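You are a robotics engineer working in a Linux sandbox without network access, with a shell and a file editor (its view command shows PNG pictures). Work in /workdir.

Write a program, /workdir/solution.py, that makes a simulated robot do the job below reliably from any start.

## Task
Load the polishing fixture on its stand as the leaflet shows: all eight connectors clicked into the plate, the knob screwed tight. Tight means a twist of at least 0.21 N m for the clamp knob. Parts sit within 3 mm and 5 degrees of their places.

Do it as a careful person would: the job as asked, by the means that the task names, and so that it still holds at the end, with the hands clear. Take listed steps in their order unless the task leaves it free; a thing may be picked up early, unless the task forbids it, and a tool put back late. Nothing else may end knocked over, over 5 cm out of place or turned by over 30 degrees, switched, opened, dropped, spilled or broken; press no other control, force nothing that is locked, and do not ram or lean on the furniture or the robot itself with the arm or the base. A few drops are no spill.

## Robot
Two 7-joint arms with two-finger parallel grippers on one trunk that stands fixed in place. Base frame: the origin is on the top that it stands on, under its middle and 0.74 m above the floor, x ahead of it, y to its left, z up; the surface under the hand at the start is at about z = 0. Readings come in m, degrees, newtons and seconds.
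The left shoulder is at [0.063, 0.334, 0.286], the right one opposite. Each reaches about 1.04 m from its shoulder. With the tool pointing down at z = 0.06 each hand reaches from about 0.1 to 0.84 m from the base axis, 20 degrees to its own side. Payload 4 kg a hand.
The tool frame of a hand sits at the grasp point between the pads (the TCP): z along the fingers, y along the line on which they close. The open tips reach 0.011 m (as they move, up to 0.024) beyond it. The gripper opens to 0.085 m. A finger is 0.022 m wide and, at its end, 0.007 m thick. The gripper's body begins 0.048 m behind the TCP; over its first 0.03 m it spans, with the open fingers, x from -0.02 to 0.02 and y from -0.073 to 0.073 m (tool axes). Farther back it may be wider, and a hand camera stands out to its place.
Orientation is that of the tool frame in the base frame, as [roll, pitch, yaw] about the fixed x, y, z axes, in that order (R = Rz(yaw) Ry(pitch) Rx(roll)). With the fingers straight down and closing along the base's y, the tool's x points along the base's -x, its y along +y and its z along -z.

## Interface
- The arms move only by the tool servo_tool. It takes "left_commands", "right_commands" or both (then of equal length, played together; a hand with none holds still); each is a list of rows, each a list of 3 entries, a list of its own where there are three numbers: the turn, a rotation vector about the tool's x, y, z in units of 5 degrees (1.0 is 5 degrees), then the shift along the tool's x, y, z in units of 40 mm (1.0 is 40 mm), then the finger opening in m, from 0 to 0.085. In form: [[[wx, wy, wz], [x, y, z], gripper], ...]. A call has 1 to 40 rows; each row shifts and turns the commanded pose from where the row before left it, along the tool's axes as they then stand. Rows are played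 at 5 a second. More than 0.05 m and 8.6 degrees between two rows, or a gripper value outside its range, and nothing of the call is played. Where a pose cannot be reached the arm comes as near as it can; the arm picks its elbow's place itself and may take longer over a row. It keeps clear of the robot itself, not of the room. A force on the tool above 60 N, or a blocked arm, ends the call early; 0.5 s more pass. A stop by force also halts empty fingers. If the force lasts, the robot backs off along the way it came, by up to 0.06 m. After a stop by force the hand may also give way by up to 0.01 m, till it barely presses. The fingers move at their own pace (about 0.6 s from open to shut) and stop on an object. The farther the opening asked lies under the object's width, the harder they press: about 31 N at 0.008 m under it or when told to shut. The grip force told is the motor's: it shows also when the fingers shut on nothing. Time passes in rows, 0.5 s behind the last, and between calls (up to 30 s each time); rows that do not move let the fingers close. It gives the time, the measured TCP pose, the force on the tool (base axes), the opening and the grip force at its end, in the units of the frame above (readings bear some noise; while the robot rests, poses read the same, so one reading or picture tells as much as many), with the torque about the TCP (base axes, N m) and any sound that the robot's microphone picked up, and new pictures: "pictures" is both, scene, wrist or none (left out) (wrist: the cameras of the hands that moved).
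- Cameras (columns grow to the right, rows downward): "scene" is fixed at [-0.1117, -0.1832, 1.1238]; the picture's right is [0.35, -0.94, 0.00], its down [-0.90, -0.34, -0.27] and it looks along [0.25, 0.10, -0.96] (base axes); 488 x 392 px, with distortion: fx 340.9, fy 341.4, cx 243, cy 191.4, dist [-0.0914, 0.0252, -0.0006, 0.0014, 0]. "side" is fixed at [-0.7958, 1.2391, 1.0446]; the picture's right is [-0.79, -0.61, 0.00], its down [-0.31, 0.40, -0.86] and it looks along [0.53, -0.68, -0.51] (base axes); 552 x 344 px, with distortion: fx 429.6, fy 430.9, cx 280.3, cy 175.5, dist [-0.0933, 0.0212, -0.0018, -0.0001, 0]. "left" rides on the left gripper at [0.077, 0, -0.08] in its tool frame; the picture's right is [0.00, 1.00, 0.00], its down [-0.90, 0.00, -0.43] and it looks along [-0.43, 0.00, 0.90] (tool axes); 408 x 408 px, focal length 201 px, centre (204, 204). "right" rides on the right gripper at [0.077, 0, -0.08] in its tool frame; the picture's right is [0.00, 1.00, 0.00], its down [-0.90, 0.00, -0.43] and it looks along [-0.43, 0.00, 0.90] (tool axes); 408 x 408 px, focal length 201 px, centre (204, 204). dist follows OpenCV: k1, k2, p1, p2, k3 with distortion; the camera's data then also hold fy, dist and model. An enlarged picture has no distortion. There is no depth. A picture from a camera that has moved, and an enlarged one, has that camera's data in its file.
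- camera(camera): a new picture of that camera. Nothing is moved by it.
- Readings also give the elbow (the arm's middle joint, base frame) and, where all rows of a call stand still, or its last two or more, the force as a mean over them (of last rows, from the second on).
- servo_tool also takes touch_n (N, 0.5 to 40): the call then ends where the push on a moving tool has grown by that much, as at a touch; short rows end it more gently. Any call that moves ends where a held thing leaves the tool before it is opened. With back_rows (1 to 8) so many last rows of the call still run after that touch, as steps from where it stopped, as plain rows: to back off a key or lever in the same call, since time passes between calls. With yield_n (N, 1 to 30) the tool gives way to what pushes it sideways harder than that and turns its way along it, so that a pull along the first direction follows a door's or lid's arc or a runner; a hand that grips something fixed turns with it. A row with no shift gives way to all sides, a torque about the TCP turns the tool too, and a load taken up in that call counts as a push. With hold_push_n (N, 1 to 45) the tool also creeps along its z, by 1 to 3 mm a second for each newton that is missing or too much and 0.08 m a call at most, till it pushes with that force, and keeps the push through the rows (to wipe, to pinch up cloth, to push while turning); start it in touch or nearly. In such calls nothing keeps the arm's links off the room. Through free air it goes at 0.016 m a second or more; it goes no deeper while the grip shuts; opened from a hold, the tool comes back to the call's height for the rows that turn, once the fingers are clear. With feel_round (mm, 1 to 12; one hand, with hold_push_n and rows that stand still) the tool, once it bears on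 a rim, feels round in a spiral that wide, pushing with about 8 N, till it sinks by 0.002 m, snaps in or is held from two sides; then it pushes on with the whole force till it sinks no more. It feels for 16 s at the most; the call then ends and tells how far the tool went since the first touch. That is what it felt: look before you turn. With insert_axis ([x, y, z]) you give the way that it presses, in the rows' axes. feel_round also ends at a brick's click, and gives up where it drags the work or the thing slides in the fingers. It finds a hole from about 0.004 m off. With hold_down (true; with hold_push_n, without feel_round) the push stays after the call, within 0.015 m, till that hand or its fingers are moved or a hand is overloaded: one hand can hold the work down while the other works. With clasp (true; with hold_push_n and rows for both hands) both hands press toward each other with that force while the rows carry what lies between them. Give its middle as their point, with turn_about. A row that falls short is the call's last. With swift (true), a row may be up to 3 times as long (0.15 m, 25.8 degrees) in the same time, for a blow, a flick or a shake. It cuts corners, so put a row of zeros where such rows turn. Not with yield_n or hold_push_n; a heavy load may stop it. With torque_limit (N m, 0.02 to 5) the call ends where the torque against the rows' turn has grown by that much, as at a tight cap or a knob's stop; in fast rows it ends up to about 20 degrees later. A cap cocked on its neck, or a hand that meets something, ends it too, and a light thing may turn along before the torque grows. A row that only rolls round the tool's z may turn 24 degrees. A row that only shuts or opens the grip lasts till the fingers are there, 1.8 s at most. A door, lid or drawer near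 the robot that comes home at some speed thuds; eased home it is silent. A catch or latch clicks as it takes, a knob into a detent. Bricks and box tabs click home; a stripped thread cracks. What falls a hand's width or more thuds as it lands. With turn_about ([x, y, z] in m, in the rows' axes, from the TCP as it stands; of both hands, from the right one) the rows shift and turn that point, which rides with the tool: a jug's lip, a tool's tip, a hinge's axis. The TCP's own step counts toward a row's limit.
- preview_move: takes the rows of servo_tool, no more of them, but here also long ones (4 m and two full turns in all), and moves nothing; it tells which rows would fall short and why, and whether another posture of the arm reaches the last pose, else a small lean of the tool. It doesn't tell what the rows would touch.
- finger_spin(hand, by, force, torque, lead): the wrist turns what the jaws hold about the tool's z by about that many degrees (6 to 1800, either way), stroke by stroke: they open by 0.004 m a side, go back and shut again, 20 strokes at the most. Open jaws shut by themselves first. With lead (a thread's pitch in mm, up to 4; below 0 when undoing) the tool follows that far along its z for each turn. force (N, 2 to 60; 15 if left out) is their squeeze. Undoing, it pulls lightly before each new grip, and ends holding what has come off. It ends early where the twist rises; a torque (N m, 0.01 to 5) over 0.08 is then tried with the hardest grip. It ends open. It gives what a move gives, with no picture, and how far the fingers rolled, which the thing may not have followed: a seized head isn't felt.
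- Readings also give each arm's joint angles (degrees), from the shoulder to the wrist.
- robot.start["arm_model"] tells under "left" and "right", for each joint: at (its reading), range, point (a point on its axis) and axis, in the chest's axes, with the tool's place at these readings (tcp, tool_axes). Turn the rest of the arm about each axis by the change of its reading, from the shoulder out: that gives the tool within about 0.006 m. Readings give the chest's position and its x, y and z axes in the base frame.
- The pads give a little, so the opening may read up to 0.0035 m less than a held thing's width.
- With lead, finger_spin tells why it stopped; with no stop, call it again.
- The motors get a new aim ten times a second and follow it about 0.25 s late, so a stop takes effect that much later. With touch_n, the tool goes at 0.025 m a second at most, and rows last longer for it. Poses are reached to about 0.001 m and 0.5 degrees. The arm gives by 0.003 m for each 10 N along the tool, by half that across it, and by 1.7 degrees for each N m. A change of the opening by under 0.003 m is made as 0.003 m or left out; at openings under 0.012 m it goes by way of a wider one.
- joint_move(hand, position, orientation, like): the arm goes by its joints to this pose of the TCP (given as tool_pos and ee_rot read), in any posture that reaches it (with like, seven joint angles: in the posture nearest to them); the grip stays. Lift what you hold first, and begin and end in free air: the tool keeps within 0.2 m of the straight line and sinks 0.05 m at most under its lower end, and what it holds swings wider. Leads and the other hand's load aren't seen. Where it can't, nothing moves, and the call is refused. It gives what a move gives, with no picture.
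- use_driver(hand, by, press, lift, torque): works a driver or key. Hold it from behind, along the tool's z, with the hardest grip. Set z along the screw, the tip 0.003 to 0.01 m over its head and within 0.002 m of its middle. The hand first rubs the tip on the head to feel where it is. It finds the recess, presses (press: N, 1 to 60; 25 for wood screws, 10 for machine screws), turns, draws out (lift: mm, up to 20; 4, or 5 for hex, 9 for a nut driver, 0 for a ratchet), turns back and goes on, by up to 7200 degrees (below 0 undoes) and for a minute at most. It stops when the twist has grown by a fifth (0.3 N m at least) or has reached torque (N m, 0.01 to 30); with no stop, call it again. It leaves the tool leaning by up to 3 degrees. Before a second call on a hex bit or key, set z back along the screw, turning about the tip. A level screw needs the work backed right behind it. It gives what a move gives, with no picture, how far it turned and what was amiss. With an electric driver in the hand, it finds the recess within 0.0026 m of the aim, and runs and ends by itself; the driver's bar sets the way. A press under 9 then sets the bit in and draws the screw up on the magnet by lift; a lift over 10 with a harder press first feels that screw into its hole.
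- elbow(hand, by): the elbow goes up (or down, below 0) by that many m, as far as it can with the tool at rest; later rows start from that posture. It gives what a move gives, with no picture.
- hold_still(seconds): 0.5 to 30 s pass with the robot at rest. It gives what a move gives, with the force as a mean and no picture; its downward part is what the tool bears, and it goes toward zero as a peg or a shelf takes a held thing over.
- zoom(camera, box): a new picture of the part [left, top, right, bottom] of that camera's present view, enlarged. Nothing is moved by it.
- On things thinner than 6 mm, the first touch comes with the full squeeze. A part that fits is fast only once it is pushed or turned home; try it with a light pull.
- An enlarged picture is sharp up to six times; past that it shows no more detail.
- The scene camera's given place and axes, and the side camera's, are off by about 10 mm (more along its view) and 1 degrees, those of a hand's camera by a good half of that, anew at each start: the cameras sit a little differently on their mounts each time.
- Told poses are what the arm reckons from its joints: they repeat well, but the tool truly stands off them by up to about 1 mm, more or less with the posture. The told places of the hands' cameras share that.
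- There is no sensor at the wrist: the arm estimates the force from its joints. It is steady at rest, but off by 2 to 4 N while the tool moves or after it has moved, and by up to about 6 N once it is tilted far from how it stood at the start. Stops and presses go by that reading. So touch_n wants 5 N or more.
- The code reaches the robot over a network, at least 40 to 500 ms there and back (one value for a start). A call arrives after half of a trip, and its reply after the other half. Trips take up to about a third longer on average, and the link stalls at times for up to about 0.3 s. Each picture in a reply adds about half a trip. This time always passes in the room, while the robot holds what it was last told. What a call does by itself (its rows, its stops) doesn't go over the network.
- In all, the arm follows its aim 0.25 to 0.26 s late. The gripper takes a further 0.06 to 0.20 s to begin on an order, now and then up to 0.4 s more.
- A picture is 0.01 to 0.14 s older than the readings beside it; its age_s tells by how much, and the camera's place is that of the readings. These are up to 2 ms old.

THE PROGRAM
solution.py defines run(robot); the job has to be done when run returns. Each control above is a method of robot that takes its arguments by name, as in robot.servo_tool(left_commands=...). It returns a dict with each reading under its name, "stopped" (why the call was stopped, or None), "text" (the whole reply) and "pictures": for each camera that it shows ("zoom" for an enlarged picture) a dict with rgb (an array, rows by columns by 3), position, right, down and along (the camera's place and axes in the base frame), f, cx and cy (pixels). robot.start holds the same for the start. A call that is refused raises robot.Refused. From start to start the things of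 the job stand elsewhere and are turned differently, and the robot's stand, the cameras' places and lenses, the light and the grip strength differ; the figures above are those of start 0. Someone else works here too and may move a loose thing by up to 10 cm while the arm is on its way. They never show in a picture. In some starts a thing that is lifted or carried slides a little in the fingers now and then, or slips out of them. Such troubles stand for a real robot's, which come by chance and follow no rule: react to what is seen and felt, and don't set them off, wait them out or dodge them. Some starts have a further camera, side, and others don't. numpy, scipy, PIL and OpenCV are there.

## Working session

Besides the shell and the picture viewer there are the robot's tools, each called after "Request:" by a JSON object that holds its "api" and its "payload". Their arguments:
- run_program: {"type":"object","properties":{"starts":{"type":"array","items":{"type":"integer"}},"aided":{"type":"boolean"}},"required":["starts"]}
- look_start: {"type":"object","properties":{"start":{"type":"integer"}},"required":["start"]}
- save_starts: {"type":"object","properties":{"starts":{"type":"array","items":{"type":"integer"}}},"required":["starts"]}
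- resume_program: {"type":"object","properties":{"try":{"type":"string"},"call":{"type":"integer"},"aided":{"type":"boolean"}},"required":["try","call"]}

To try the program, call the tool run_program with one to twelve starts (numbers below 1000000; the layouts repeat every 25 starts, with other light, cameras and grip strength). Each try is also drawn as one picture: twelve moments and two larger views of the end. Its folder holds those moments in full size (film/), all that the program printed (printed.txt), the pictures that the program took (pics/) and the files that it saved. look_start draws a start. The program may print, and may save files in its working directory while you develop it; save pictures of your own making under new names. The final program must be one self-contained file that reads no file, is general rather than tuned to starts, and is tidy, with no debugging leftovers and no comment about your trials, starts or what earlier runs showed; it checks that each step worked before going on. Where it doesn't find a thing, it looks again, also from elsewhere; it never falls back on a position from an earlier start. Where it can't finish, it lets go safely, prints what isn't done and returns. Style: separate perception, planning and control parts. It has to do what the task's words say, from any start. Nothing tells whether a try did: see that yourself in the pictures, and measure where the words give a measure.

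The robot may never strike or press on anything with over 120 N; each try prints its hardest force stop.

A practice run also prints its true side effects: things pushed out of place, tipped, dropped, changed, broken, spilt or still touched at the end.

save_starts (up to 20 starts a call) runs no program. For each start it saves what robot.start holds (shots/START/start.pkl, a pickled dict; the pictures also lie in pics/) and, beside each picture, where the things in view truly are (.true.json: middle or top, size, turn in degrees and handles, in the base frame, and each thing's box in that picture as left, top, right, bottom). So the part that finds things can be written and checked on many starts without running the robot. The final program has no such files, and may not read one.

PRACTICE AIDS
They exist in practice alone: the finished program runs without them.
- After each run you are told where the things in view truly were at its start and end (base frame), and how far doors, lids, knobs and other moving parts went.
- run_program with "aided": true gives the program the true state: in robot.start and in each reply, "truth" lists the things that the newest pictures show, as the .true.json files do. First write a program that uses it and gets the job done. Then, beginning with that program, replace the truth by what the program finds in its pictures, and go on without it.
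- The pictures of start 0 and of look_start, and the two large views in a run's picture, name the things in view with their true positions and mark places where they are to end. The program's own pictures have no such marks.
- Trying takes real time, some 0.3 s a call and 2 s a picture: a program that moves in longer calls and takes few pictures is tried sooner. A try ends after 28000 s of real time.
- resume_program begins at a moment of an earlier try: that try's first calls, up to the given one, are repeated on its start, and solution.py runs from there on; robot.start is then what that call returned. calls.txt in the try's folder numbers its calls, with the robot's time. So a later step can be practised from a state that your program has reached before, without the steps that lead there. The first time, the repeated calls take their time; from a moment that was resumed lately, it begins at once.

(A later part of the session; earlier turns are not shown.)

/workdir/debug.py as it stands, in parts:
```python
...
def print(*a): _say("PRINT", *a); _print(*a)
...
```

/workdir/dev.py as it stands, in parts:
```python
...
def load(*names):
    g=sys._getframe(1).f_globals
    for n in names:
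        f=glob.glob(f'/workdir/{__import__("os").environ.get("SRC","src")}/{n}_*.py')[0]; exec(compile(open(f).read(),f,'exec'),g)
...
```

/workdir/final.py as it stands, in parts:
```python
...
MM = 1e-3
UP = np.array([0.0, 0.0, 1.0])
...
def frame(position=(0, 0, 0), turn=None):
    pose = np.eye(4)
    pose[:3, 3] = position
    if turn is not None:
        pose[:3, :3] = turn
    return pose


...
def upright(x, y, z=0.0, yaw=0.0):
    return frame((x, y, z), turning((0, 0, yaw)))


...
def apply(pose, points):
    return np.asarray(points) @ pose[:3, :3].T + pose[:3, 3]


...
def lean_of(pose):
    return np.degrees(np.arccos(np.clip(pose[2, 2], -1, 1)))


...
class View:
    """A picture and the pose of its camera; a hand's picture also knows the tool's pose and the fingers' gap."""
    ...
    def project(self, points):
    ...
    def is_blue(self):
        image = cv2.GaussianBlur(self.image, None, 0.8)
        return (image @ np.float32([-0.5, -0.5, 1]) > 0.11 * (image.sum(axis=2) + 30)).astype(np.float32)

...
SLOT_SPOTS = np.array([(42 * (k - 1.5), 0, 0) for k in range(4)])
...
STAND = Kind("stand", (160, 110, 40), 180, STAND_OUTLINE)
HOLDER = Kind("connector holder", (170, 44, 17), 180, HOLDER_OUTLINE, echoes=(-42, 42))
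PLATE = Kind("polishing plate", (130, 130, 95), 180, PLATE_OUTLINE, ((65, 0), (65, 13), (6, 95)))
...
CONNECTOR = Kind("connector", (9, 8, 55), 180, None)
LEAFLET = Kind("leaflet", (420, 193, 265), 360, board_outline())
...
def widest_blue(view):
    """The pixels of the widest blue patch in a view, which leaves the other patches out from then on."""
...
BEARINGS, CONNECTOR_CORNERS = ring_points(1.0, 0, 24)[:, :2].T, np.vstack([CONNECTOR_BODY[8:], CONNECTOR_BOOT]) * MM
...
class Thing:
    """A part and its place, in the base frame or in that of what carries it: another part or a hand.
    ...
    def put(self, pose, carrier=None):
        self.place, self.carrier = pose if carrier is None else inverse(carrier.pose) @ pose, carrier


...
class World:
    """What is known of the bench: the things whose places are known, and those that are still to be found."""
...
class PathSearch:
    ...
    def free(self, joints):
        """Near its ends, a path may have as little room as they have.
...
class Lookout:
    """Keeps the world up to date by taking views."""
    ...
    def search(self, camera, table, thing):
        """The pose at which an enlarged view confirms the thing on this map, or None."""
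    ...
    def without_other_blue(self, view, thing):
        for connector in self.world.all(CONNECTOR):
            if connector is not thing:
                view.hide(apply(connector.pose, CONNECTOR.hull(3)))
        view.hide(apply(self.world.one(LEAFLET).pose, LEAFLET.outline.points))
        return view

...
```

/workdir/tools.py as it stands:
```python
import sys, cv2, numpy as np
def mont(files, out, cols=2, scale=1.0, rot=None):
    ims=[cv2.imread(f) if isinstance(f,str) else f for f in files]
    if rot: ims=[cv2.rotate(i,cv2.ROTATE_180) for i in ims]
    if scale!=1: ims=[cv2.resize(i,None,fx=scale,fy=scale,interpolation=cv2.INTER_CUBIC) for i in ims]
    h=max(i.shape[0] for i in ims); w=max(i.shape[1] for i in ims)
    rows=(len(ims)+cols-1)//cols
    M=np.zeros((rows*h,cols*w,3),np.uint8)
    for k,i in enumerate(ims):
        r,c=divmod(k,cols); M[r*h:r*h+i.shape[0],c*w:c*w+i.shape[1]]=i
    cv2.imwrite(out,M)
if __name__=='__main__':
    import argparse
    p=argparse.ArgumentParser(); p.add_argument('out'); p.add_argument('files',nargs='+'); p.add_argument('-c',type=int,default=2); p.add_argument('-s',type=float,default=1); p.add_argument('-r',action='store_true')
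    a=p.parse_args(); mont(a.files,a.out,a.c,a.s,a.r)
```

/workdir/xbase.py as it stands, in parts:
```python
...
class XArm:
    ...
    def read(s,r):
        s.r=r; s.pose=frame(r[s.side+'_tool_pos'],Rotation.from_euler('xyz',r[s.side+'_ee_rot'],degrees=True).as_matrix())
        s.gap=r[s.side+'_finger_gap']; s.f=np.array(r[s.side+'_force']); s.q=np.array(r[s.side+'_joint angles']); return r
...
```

View /workdir/runs/046_start6/film.png

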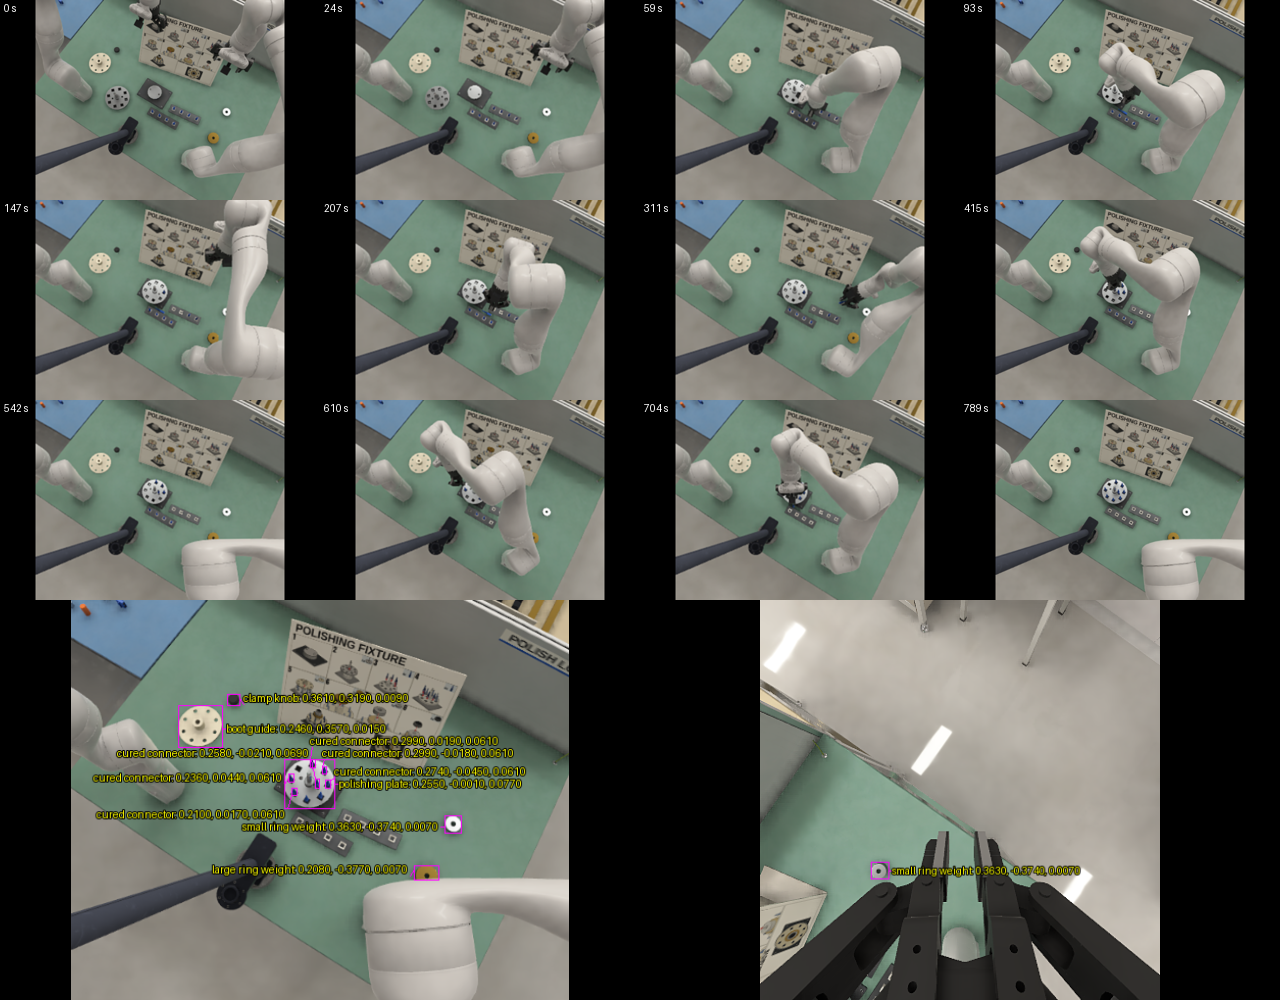

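```bash
cd /workdir && python3 lv.py 046_start6 118 119 122 125 128 132 135 141 144 -c 3 -n 2>&1 | tail -3; cat lv.py | head -40
```

```text
# view logged pictures: python3 lv.py run n n n ... [-c cols] [-s scale] [-n (no overlay)]
from dev import *
G=globals(); load('a','b','c','d','d2','e','f','g')
CAMERA_MOUNT = frame((0.077, 0.0, -0.0796), np.array([[0, -0.90254, -0.43061], [1, 0, 0], [0, -0.43061, 0.90254]]))
KINDS={k.name:k for k in (STAND,HOLDER,PLATE,GUIDE,LARGE_RING,SMALL_RING,KNOB,CONNECTOR,LEAFLET)}
_C={}
def log(run):
    if run not in _C: _C[run]=pickle.load(open(f'/workdir/runs/{run}/log.pkl','rb'))
    return _C[run]
def view_of(e):
    pic=dict(e['pic'],rgb=cv2.imdecode(np.frombuffer(e['jpg'],np.uint8),1)[...,::-1])
    if 'pose' in e: return View(pic,e['pose'],e['tool'],e['gap'])
    if e['mount'] is None: return View(pic,e['drift']@told_pose(pic))
    T=told_pose(pic)@inverse(CAMERA_MOUNT); return View(pic,T@e['mount'],T,e['gap'])
def picture(e,overlay=True,scale=1.0,gamma=1.0):
    v=view_of(e); im=cv2.resize((255*(np.clip(v.image[...,::-1],0,255)/255)**gamma).astype(np.uint8),None,fx=scale,fy=scale,interpolation=cv2.INTER_CUBIC)
    if overlay:
        for tag,name,pin,pout,s in e['fits']:
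            k=KINDS[name]; o=KNOB_CAP_OUTLINE if k is KNOB and tag=='held' else k.outline or connector_outline(v,pout)
            im=draw(G,v,o,pout,scale=scale,im=im)
    cv2.putText(im,str(e['n']),(4,16),0,.55,(0,255,255),2)
    return im
if __name__=='__main__':
    a=sys.argv[1:]; opt=lambda k,d:(float(a.pop(a.index(k)+1)),a.remove(k))[0] if k in a else d
    c=int(opt('-c',3)); s=opt('-s',1.0); gm=opt('-g',1.0); ov='-n' not in a; a=[x for x in a if x!='-n']
    L=log(a[0]); mont([picture(L[int(n)-1],ov,s,gm) for n in a[1:]],'v/a.png',c,1)
```

View /workdir/v/a.png

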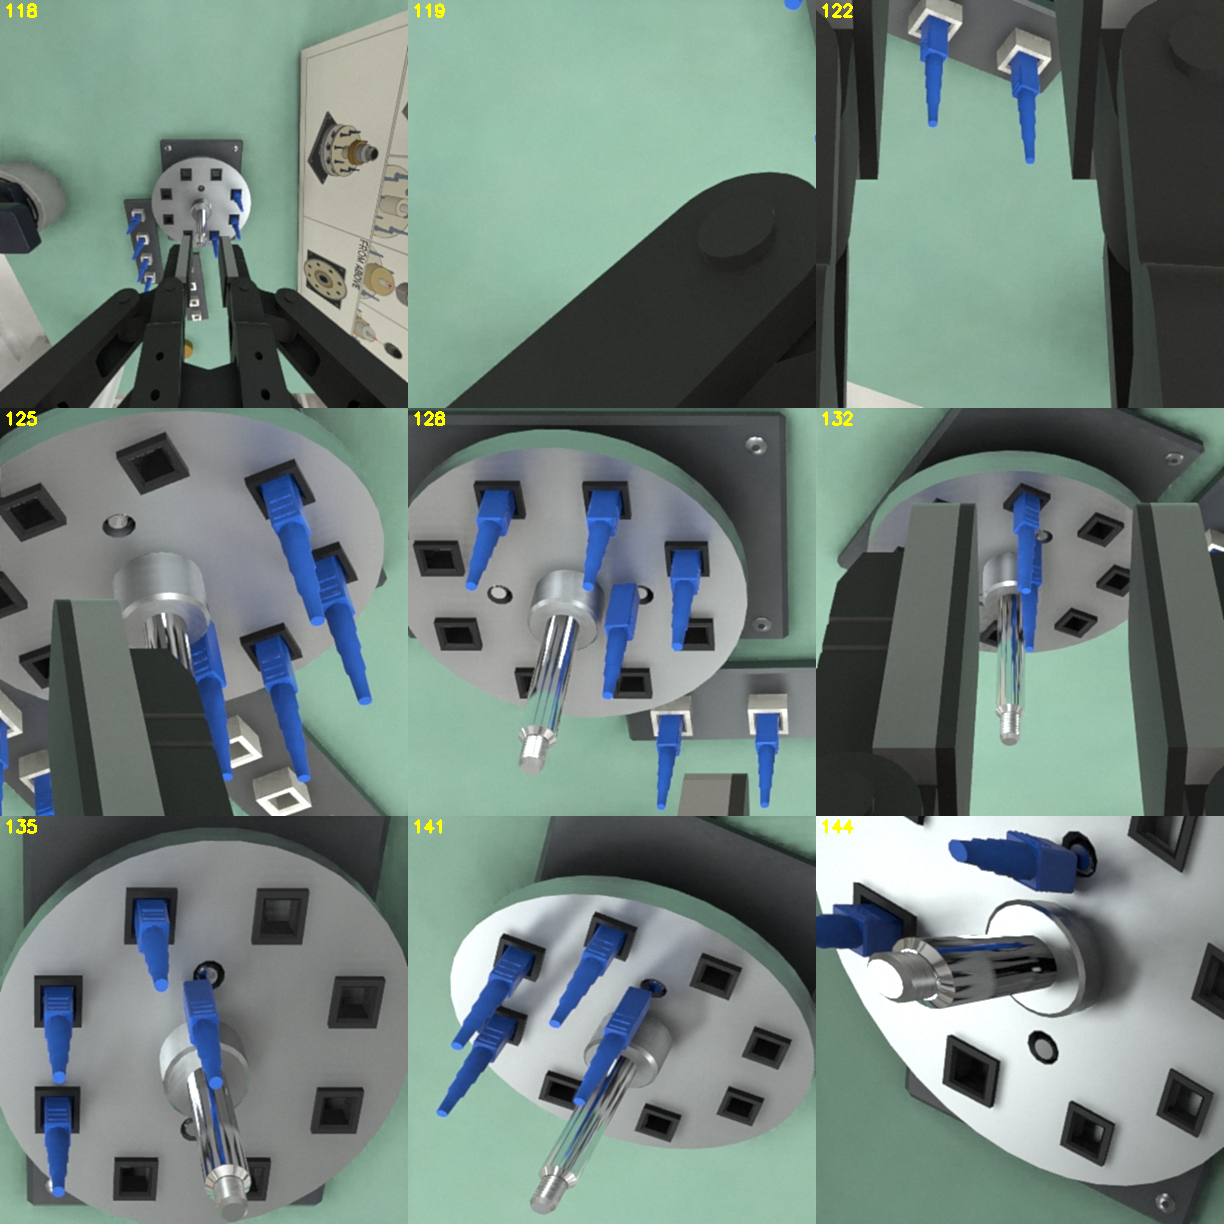

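```bash
cd /workdir && ls -t s?.py p*.py | head -8; cat s6.py | head -60; echo ------; cat s2.py | head -70; echo -----; cat dev.py | head -50
```

```text
p11.py
p10.py
s6.py
p9.py
p8.py
p7.py
p6.py
p5.py
from p2 import *
import lv
from lv import log, view_of
exec(open('src/d2_conn.py').read())
st,W,K=build(6); arms=[A(sd,K[sd],REST) for sd in K]; P=Planner(W,arms); S,PL=W.one(STAND),W.one(PLATE)
for a in arms: a.gap=.017
PL.put(S.pose@upright(0,0,.03),S)
H=min(W.all(HOLDER),key=lambda h:apart(h.pose,upright(.239,-.193))); cons=sorted(W.on(H),key=lambda c:-c.pose[1,3])
cons[0].put(upright(.272,-.045,.0335),PL); c=cons[1]
import final as F
class L: pass
lk=L(); lk.world=W
for n in ('is_free','over_things','can_rest','without_other_blue'):
    import types; f=getattr(F.Lookout,n); setattr(lk,n,types.MethodType(types.FunctionType(f.__code__,globals()),lk))
LG=log('041_start106')
def V(n):
    e=LG[n-1]; pic=dict(e['pic'],rgb=cv2.imdecode(np.frombuffer(e['jpg'],np.uint8),1)[...,::-1]); return lk.without_other_blue(View(pic,e['pose'],e['tool'],e['gap']),c)
def d(p): return f"mid{apply(p,(0,0,.0275))/MM} lean{lean_of(p):.0f} dir{np.degrees(np.arctan2(p[1,2],p[0,2])):.1f}"
for a,b in ((45,36),(45,42),(42,36),(57,51)):
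    t0=time.time(); v=V(a); f=fit_silhouette([v,V(b)],np.array([.228,-.098,0]),lk.can_rest); afl=0 if lk.over_things(f.pose) else lowest_of(f.pose)
    pose=at_height(v.eye,f.pose,f.pose[2,3]-afl); print(a,b,d(f.pose),f"{f.score:.2f}/{f.seen:.2f}",'->',d(pose),f"{time.time()-t0:.1f}s")
    if a==45 and b==42: first=pose
for ns,p in (((47,48),first),((59,60,62,63,65,66),pose)):
    for n in ns:
        f=Silhouettes([V(n)]).fit(p,LEVEL); print(n,d(f.pose),f"{f.score:.2f}/{f.seen:.2f}"); p=f.pose
c.put(first)
for k in range(4):
    t=P.righting(c,None)
    if not t: print(None); break
    print(t.arm.side,t.pick.grasp.way,t.pick.grasp.width,(t.place.target.pose-c.pose)[:3,3]/MM)
    if t.pick.grasp.width: break
    c.put(t.place.target.pose)
c.put(first); obstacles=P.clutter([c],.12); shadows = obstacles * (1, 1, 0, 1) + np.outer(obstacles[:, 2], (0, 0, 0, 0.3))
print(CONNECTOR.radius)
def ball_room(poses,obs):
    b=np.array([moved_balls(p,BODIES[CONNECTOR]) for p in poses]); return (np.linalg.norm(b[:,:,None,:3]-obs[:,:3],axis=-1)-b[:,:,None,3]-obs[:,3]).min(axis=(1,2))
for ang in (-15,-7.5,0,7.5,15):
    poses=np.array([shifted(c.pose,x*heading(ang)) for x in DRAG_STEPS[::2]])
    print(ang,(load_room(poses,CONNECTOR,obstacles,-FAR)*1e3).round(),(ball_room(poses,obstacles)*1e3).round(),(load_room(poses,CONNECTOR,shadows,-FAR)*1e3).round())
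c.put(first); gains={}
for angle in range(0, 360, 15):
    poses = np.array([shifted(c.pose, step * heading(angle)) for step in DRAG_STEPS])
    rooms, hand_rooms = body_room(poses, CONNECTOR, obstacles), load_room(poses, CONNECTOR, shadows, -FAR)
    brushing = np.maximum.accumulate(np.maximum(min(rooms[0], 0) - rooms, 0))
    merits = np.where(brushing > 6 * MM, 0, hand_rooms - hand_rooms[0] - brushing - DRAG_STEPS / 20)
    if merits.max()>0:
        th=Thing(CONNECTOR,poses[min(merits.argmax(),9)]); tr=P.transfers([c],[th],presses(c),None)
        print(angle,merits.argmax()*5,round(merits.max()*1e3,1),round(brushing[merits.argmax()]*1e3,1),[(t.arm.side,t.pick.grasp.way,round(t.cost)) for t in tr])
------
import sys,pickle,numpy as np,cv2,time
from final import *
np.set_printoptions(precision=1,suppress=True,linewidth=170)
KINDS={k.name:k for k in (STAND,HOLDER,PLATE,GUIDE,LARGE_RING,SMALL_RING,KNOB,CONNECTOR,LEAFLET)}
def view_of(e): return View(dict(e['pic'],rgb=cv2.imdecode(np.frombuffer(e['jpg'],np.uint8),1)[...,::-1]),e['pose'],e['tool'],e['gap'])
class Cam:
    def __init__(s,vs): s.vs=list(vs)
    def look(s,points=None): return view_of(s.vs.pop(0))
import final; final.STRAY=0.03
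log=[]; _f=final.fit_silhouette
def g(*a): f=_f(*a); log.append(f); return f
final.fit_silhouette=g
eps=pickle.load(open('eps.pkl','rb')); part=int(sys.argv[1])
for i,e in list(enumerate(eps))[part::2]:
    if len(sys.argv)>2 and str(i) not in sys.argv[2:]: continue
    lk=Lookout.__new__(Lookout); lk.world=World([Thing(KINDS[n],P) for n,P in e['things']]); lk.glimpses=[]
    pl=lk.world.one(PLATE)
    if pl.pose[2,3]>.02: pl.put(pl.pose,lk.world.one(STAND))
    for c in lk.world.all(CONNECTOR): c.put(c.pose,lk.world.one(STAND))
    b=e['fits'][-1][0]; best=max((x for x in e['fits'] if x[0]==b),key=lambda x:x[5])
    thing=Thing(CONNECTOR,frame(best[2]*MM if best[5]>.4 else e['drop'])); ns=sorted(n for n in e['views'] if n>0); t0=time.time()
    for k,n in enumerate(ns):
        log.clear(); pose=lk.search_connector(Cam([e['views'][-n],e['views'][n]]),thing)
        if pose is not None: break
    f=max(log,key=lambda f:f.score,default=None)
    if f is None: print(i,'none'); continue
    mid=apply(f.pose,(0,0,.0275))/MM; tr=min(e['truth'],key=lambda t:np.linalg.norm(np.multiply(t[0],1e3)-mid),default=None)
    ref=np.multiply(tr[0],1e3) if tr and np.linalg.norm(np.multiply(tr[0],1e3)-best[2])<25 else best[2]
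    print(i,e['run'],f"{k+1}/{len(ns)}",'OK' if pose is not None else 'NO','T' if ref is not best[2] else '-',mid-ref,f"z{mid[2]:.0f} l{lean_of(f.pose):.0f}/{tr[2] if ref is not best[2] else best[3]:.0f} s{f.score:.2f}/{f.seen:.2f} old",best[2]-ref,f"{time.time()-t0:.0f}s",flush=True)
-----
import pickle,glob,time,sys,os
import numpy as np,cv2
from tools import mont
np.set_printoptions(precision=2,suppress=True,linewidth=170)
def load(*names):
    g=sys._getframe(1).f_globals
    for n in names:
        f=glob.glob(f'/workdir/{__import__("os").environ.get("SRC","src")}/{n}_*.py')[0]; exec(compile(open(f).read(),f,'exec'),g)
def draw(g,view,outline,pose,w=2,scale=1.0,im=None):
    im=cv2.resize(np.clip(view.image[...,::-1],0,255).astype(np.uint8),None,fx=scale,fy=scale,interpolation=cv2.INTER_CUBIC) if im is None else im
    i,n,f,ok=g['find_edges'](view,outline,pose,w); p=view.project(g['apply'](pose,outline.points[i]))
    good=ok&(np.abs(np.sum((p-f)*n,1))<.8)
    for a,o in zip(p,good): cv2.circle(im,tuple(np.round(((a+.5)*scale-.5)*16).astype(int)),16,(0,255,0) if o else (0,0,255),-1,cv2.LINE_AA,4)
    return im
def fitdims(g,views,make,pose,p,free,windows=(6,4,3,2,2)):
    from scipy.optimize import least_squares
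    p=dict(p); d=np.zeros(3+3*len(views))
    def at(d,k): return g['frame'](pose[:3,3]+np.array([d[0],d[1],0])*1e-3+d[3+3*k:6+3*k]*1e-3,g['turning']((0,0,d[2]))@pose[:3,:3])
    for w in windows:
        E=[g['find_edges'](v,make(p),at(d,k),w) for k,v in enumerate(views)]
        def res(x):
            o=make(dict(p,**dict(zip(free,x)))); dd=x[len(free):]
            return np.concatenate([np.sum((v.project(g['apply'](at(dd,k),o.points[i]))-f)*n,1)[ok] for k,(v,(i,n,f,ok)) in enumerate(zip(views,E))]+[dd[3:]/.15])
        r=least_squares(res,np.concatenate([[p[k] for k in free],d]),loss='cauchy',f_scale=max(.3,w/6),max_nfev=8)
        p.update(zip(free,r.x)); d=r.x[len(free):]
    print({k:round(float(p[k]),2) for k in free},d[:3],'med',round(np.median(np.abs(r.fun)),2))
    return p,[at(d,k) for k in range(len(views))]
```

```bash
cd /workdir && cat > s7.py <<'E'
import sys,pickle,time,numpy as np,cv2
from final import *
import final
from tools import mont
np.set_printoptions(precision=1,suppress=True,linewidth=170)
def view_of(e): return View(dict(e['pic'],rgb=cv2.imdecode(np.frombuffer(e['jpg'],np.uint8),1)[...,::-1]),e['pose'],e['tool'],e['gap'])
def d(p): return f"mid{apply(p,(0,0,.0275))/MM} lean{lean_of(p):.0f} dir{np.degrees(np.arctan2(p[1,2],p[0,2])):.0f}"
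LG=pickle.load(open('runs/046_start6/log.pkl','rb'))
S=Thing(STAND,upright(.255,-.001,0,91)); PL=Thing(PLATE,frame(.03*UP),S)
H=Thing(HOLDER,upright(.162,-.092,0,-88))
W=World([S,PL,H,Thing(LEAFLET,upright(.501,-.012,0,-79))]+[Thing(CONNECTOR,frame((s+8*UP)*MM),H) for s in SLOT_SPOTS])
for x,y in ((.299,-.019),(.299,.018),(.274,-.045)):
    c=Thing(CONNECTOR,None); c.put(upright(x,y,.033,91),PL); W.things.append(c)
lk=Lookout.__new__(Lookout); lk.world=W
th=Thing(CONNECTOR,upright(.258,-.021,.144))
true=upright(.2575,-.022,.0412,-84)
ims=[]
for n in (125,128,135,141,144,118):
    v=lk.without_other_blue(view_of(LG[n-1]),th); free0=v.free.copy(); blue=v.is_blue(); px=widest_blue(v)
    im=v.image[...,::-1].astype(np.uint8).copy(); im[free0==0]//=3; im[(blue>0)&(free0>0)]=(255,128,0); im[px[:,1],px[:,0]]=(0,0,255)
    cv2.polylines(im,[cv2.convexHull(v.project(apply(true,CONNECTOR_CORNERS)).astype(np.int32))],True,(0,255,0),1); ims.append(im)
mont(ims,'v/a.png',3,1)
E
python3 s7.py
```

```text
(no output)
```

View /workdir/v/a.png

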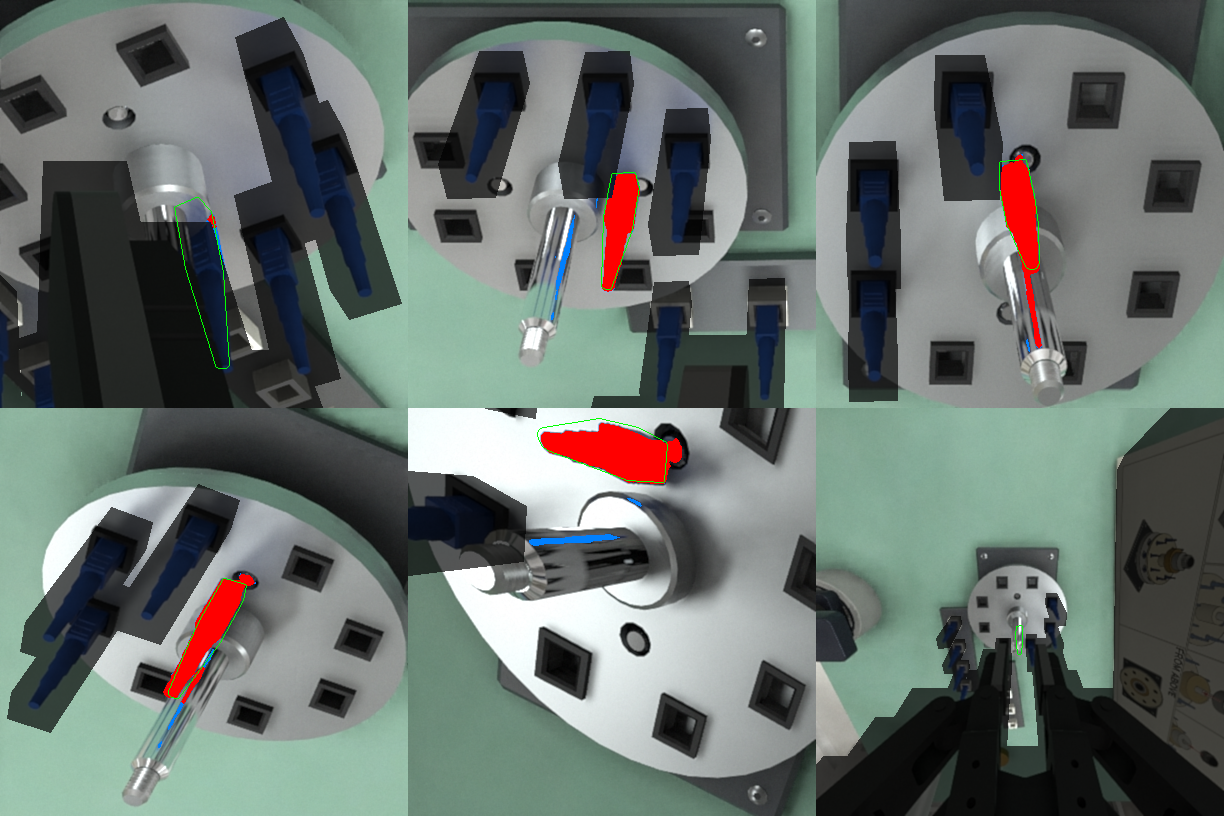

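```bash
cd /workdir && cat > st.py <<'E'
import glob,re
for f in sorted(glob.glob('runs/0[34]*/debug.txt')):
    L=open(f).read().split('\n')
    for i,l in enumerate(L):
        if 'connector slipped out' in l and not any('DROP' in x for x in L[max(0,i-7):i]):
            j=next((k for k in range(i,len(L)) if re.search('PICK|DRAG|Stopped|EXP',L[k])),len(L)-1)
            pl=next((x for x in reversed(L[:i]) if 'PLACE polishing' in x),'')
            pos=re.findall(r'\[([^\]]*)\]',pl)
            last=next((x for x in reversed(L[:i]) if re.search('PICK|PLACE',x)),'')
            print(f.split('/')[1],l.split(']')[0],'|',re.sub(r'^\[.*?\] ','',last)[:16],'STAGE' in last,'|',re.sub(r'^\[.*?\] ','',L[j])[:85],'| plate',pos[-1] if pos else '')
E
python3 st.py | cut -c1-200
```

```text
030_start10 [292 t380 | PLACE connector  False | PICK connector right y0 t62 c0 [ 177.98 -636.7     5.92] | plate  249.88 -100.44   30.27
030_start14 [197 t237 | PLACE connector  True | PRINT EXP too many setbacks in a row | plate  251.81 -244.46   29.95
030_start14 [354 t455 | PLACE connector  True | PRINT EXP too many setbacks in a row | plate  251.81 -244.46   29.95
031_start51 [147 t190 | PLACE connector  False | PICK connector left y0 t-95 c0 [  79.72 -123.48   13.15] | plate 255.15   0.17  29.49
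031_start51 [212 t279 | PLACE connector  False | PICK connector left y90 t0 c0 [ 102.47 -171.65    8.58] | plate 255.15   0.17  29.49
031_start52 [237 t302 | PLACE connector  True | PICK connector right y0 t100 c2 [174.2 -81.9   4.5] | plate  250.83 -244.33   29.45
031_start55 [159 t210 | PLACE connector  False | PICK connector right y180 t-30 c1 [ 157.05 -435.2     6.27] | plate  255.   -199.89   29.24
032_start52 [50 t59 | PLACE connector  False | PICK connector right y180 t-15 c0 [ 402.62 -392.4     8.16] | plate  250.83 -244.34   29.46
032_start53 [210 t252 | PLACE connector  False | PICK connector right y0 t-85 c6 [194.13 -74.07  13.49] | plate 255.06   0.37  28.96
032_start57 [156 t213 | PLACE connector  False | PICK connector right y0 t-125 c8 [ 245.94 -310.47    4.5 ] | plate  255.61 -200.01   29.47
033_start15 [226 t254 | PLACE connector  True | PICK connector left (-35, 3, 0) c1 [  50.86 -101.67    4.5 ] | plate 255.69   0.41  29.22
033_start15 [429 t510 | PLACE connector  True | PICK connector right (52, 3, 0) c0 [ 133.27 -104.11    4.5 ] | plate 255.69   0.41  29.22
033_start15 [713 t897 | PLACE connector  False | PICK connector right (95, -10, 0) c0 [ 17.92 151.32   4.5 ] | plate 255.69   0.41  29.22
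033_start2 [224 t314 | PLACE connector  True | PICK connector right (-125, 22, 0) c0 [ 306.93 -403.82   14.5 ] | plate  251.56 -243.46   29.04
035_start102 [187 t285 | PLACE connector  False | PICK connector right (52, 3, 0) c0 [ 114.08 -389.74    4.5 ] | plate  251.8  -242.83   28.98
035_start114 [172 t277 | PLACE connector  False | PICK connector right (52, 3, 0) c0 [ 221.68 -415.52    4.5 ] | plate  250.26 -243.52   29.47
035_start93 [153 t225 | PLACE connector  False | PICK connector left (90, -15) c2 [ 178.33 -304.73    7.52] | plate  255.05 -100.81   29.87
037_start13 [325 t396 | PLACE connector  False | PICK connector right (-120, 3) c0 [ 275.62 -308.3     4.5 ] | plate 205.42  99.92  29.46
037_start2 [142 t180 | PLACE connector  True | PICK connector right (62, 3) c0 [ 672.64 -474.55    6.51] | plate  251.56 -243.46   29.04
040_start7 [234 t434 | PLACE connector  False | PICK connector left (62, 3) c0 [ 145.89 -178.19   28.68] | plate  254.88 -199.88   28.44
041_start106 [73 t120 | PLACE connector  False | DRAG right (180, 0, 10, 0) c8 [250.17 -91.98   4.5 ] by [-4.83  1.29  0.  ] | plate 255.75   0.24  29.21
043_start15 [146 t180 | PLACE connector  False | PICK connector right (90, (0, 0)) c0 [260.81 127.53  -1.9 ] | plate 255.68   0.33  29.2 
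044_start1 [108 t144 | PLACE connector  True | PICK connector right (-35, 3) c1 [ 82.8  144.41   4.5 ] | plate 254.3   -0.28  29.21
044_start14 [310 t440 | PLACE connector  True | PICK connector right (-35, 3) c10 [ 419.62 -445.52    4.27] | plate  249.39 -246.09   30.66
044_start2 [241 t372 | PLACE connector  True | PICK connector right (-35, 3) c0 [ 572.4  -531.45    4.5 ] | plate  251.55 -243.48   29.06
044_start2 [263 t403 | PLACE connector  True | PICK connector right (-35, 3) c0 [ 576.25 -416.91    4.5 ] | plate  251.55 -243.48   29.06
044_start28 [146 t229 | PLACE connector  False | DRAG right (315, 0, 38, -4) c5 [386.   -90.68   4.5 ] by [-11.65  43.47   0.  ] | plate 254.92   0.19  29.28
044_start28 [306 t497 | PLACE connector  False | PICK connector right (52, 3) c0 [ 398.48 -211.66    4.5 ] | plate 254.92   0.19  29.28
044_start28 [328 t525 | PLACE connector  True | PICK connector right (90, (-15, 6)) c1 [ 294.62 -291.24   -1.9 ] | plate 254.92   0.19  29.28
045_start10 [246 t326 | PLACE connector  False | PICK connector right (95, -10) c2 [ 302.65 -244.95    4.5 ] | plate  254.62 -100.82   30.  
045_start13 [426 t612 | PLACE connector  True | PICK connector right (52, 3) c2 [ 316.38 -391.94    4.5 ] | plate 205.4   99.91  29.47
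045_start13 [450 t643 | PLACE connector  True | PICK connector right (-35, 3) c1 [ 166.67 -412.86    4.5 ] | plate 205.4   99.91  29.47
045_start15 [142 t178 | PICK connector r False | PICK connector right (0, (0, 0)) c0 [255.62 167.72  -1.9 ] | plate 255.67   0.33  29.2 
045_start15 [231 t282 | PLACE connector  False | PICK connector right (90, 3) c1 [ 348.8  -100.66    4.49] | plate 255.67   0.33  29.2 
045_start15 [360 t448 | PLACE connector  False | PICK connector left (-35, 3) c1 [ 188.93 -175.97   13.19] | plate 255.67   0.33  29.2 
045_start15 [389 t486 | PLACE connector  True | PICK connector left (90, 3) c1 [ 147.61 -145.03    4.5 ] | plate 255.67   0.33  29.2 
046_start10 [279 t342 | PLACE connector  True | PICK connector right (90, (0, 0)) c1 [188.46 200.11  -1.9 ] | plate  249.54 -100.57   30.29
046_start10 [365 t462 | PLACE connector  False | DRAG left (0, 0, 22, 0) c2 [ 184.5  -163.36    4.5 ] by [-30.   0.   0.] | plate  249.54 -100.57   30.29
046_start10 [523 t678 | PICK connector l False | PICK connector left (-35, 3) c2 [ 247.59 -333.55    4.5 ] | plate  249.54 -100.57   30.29
046_start14 [228 t348 | PLACE connector  True | PICK connector left (0, (0, 0)) c2 [ 319.54 -269.6     8.  ] | plate  249.31 -246.18   30.71
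046_start14 [490 t744 | PLACE connector  False | PICK connector left (90, (0, 0)) c1 [ 130.84 -155.6    -1.9 ] | plate  249.31 -246.18   30.71
046_start2 [529 t826 | PLACE connector  False | PICK connector left (62, 3) c2 [ 163.13 -140.08    4.5 ] | plate  251.14 -243.97   29.96
```

```bash
cd /workdir && python3 lv.py 046_start5 47 50 53 56 60 64 -c 3 -n; ls *.pkl; cat s1.py | head -50
```

```text
cal0.pkl
cals.pkl
found.pkl
held_cases.pkl
par0.pkl
walls.pkl
# dataset of connector searches
from lv import *
import re
def nums(s): return np.array([float(x) for x in re.findall(r'-?\d+\.?\d*(?:e-?\d+)?',s)])
eps=[]
for f in sorted(glob.glob('runs/03[03]_*/debug.txt')+glob.glob('runs/027*/debug.txt')):
    run=f.split('/')[1]; lines=open(f).read().split('\n')
    if not any('silh#' in l for l in lines): continue
    L=pickle.load(open(f'runs/{run}/log.pkl','rb')); truth=[]; old=[]; ep=None; cur=None; things=None; drop=None
    for l in lines:
        if ' WORLD ' in l:
            W=eval(l.split('WORLD ')[1].split(' LOST')[0]); things=[[KINDS[n],upright(*p,0.008*(n=='connector'),y)] for n,p,y in W]
            if not any(k is CONNECTOR for k,_ in things):
                things+=[[CONNECTOR,P@frame((s+8*UP)*MM)] for k,P in things if k is HOLDER for s in SLOT_SPOTS]
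        m=re.search(r'fit#\d+ connector holder \[(.*?)\] d\[.*?\] y(\S+) s([\d.]+)',l)
        if m and things and float(m[3])>.5:
            p=nums(m[1])*MM; h=min((t for t in things if t[0] is HOLDER),key=lambda t:np.linalg.norm(t[1][:3,3]-p)); new=turned_like(upright(*p[:2],0,float(m[2])),h[1],180)
            for t in things:
                if t[0] is CONNECTOR and HOLDER.covers(apply(inverse(h[1]),t[1][:3,3])): t[1]=new@inverse(h[1])@t[1]
            h[1]=new
        m=re.search(r'(PICK|PLACE) (connector|polishing plate) (left|right) .*c\d+ \[(.*?)\]',l)
        if m:
            ep=None; p=nums(m[4])*MM; K=KINDS[m[2]]
            if m[1]=='PICK':
                c=[t for t in things if t[0] is K and np.linalg.norm(t[1][:3,3]-p)<.012]; cur=c[0] if c else None
            else:
                if cur is not None: things=[t for t in things if t is not cur]
                cur=[K,frame(p)]
                if K is PLATE or p[2]>.02 or p[2]<.002: things.append(cur)
        if 'slipped out' in l and cur is not None: things=[t for t in things if t is not cur]
        if ' DROP ' in l: drop=nums(l.split('DROP')[1])*MM
        if ' TRUTH ' in l:
            old=truth
            try: truth=eval(l.split('TRUTH ')[1])
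            except Exception: truth=[]
        m=re.search(r'silh#(\d+),(\d+) mid\[(.*?)\] lean(\d+) dir(\S+) s(\S+)/(\S+)',l)
        if m:
            if ep is None:
                ep=dict(run=run,things=[(k.name,P.copy()) for k,P in things],truth=truth,old=old,views={},fits=[],drop=drop); eps.append(ep)
            for n in (int(m[2]),int(m[1])): ep['views'][n]=L[n-1]; ep['views'][-n]=L[n-2]
            ep['fits'].append((int(m[1]),int(m[2]),nums(m[3]),float(m[4]),float(m[5]),float(m[6]),float(m[7])))
pickle.dump(eps,open('eps.pkl','wb'))
for e in eps:
    new=[t for t in e['truth'] if not any(np.linalg.norm(np.subtract(t[0],o[0]))<.004 for o in e['old'])]
    b=e['fits'][-1][0]; best=max((x for x in e['fits'] if x[0]==b),key=lambda x:x[5])
    print(e['run'],len(e['views'])//2,new[:2],best[2:])
```

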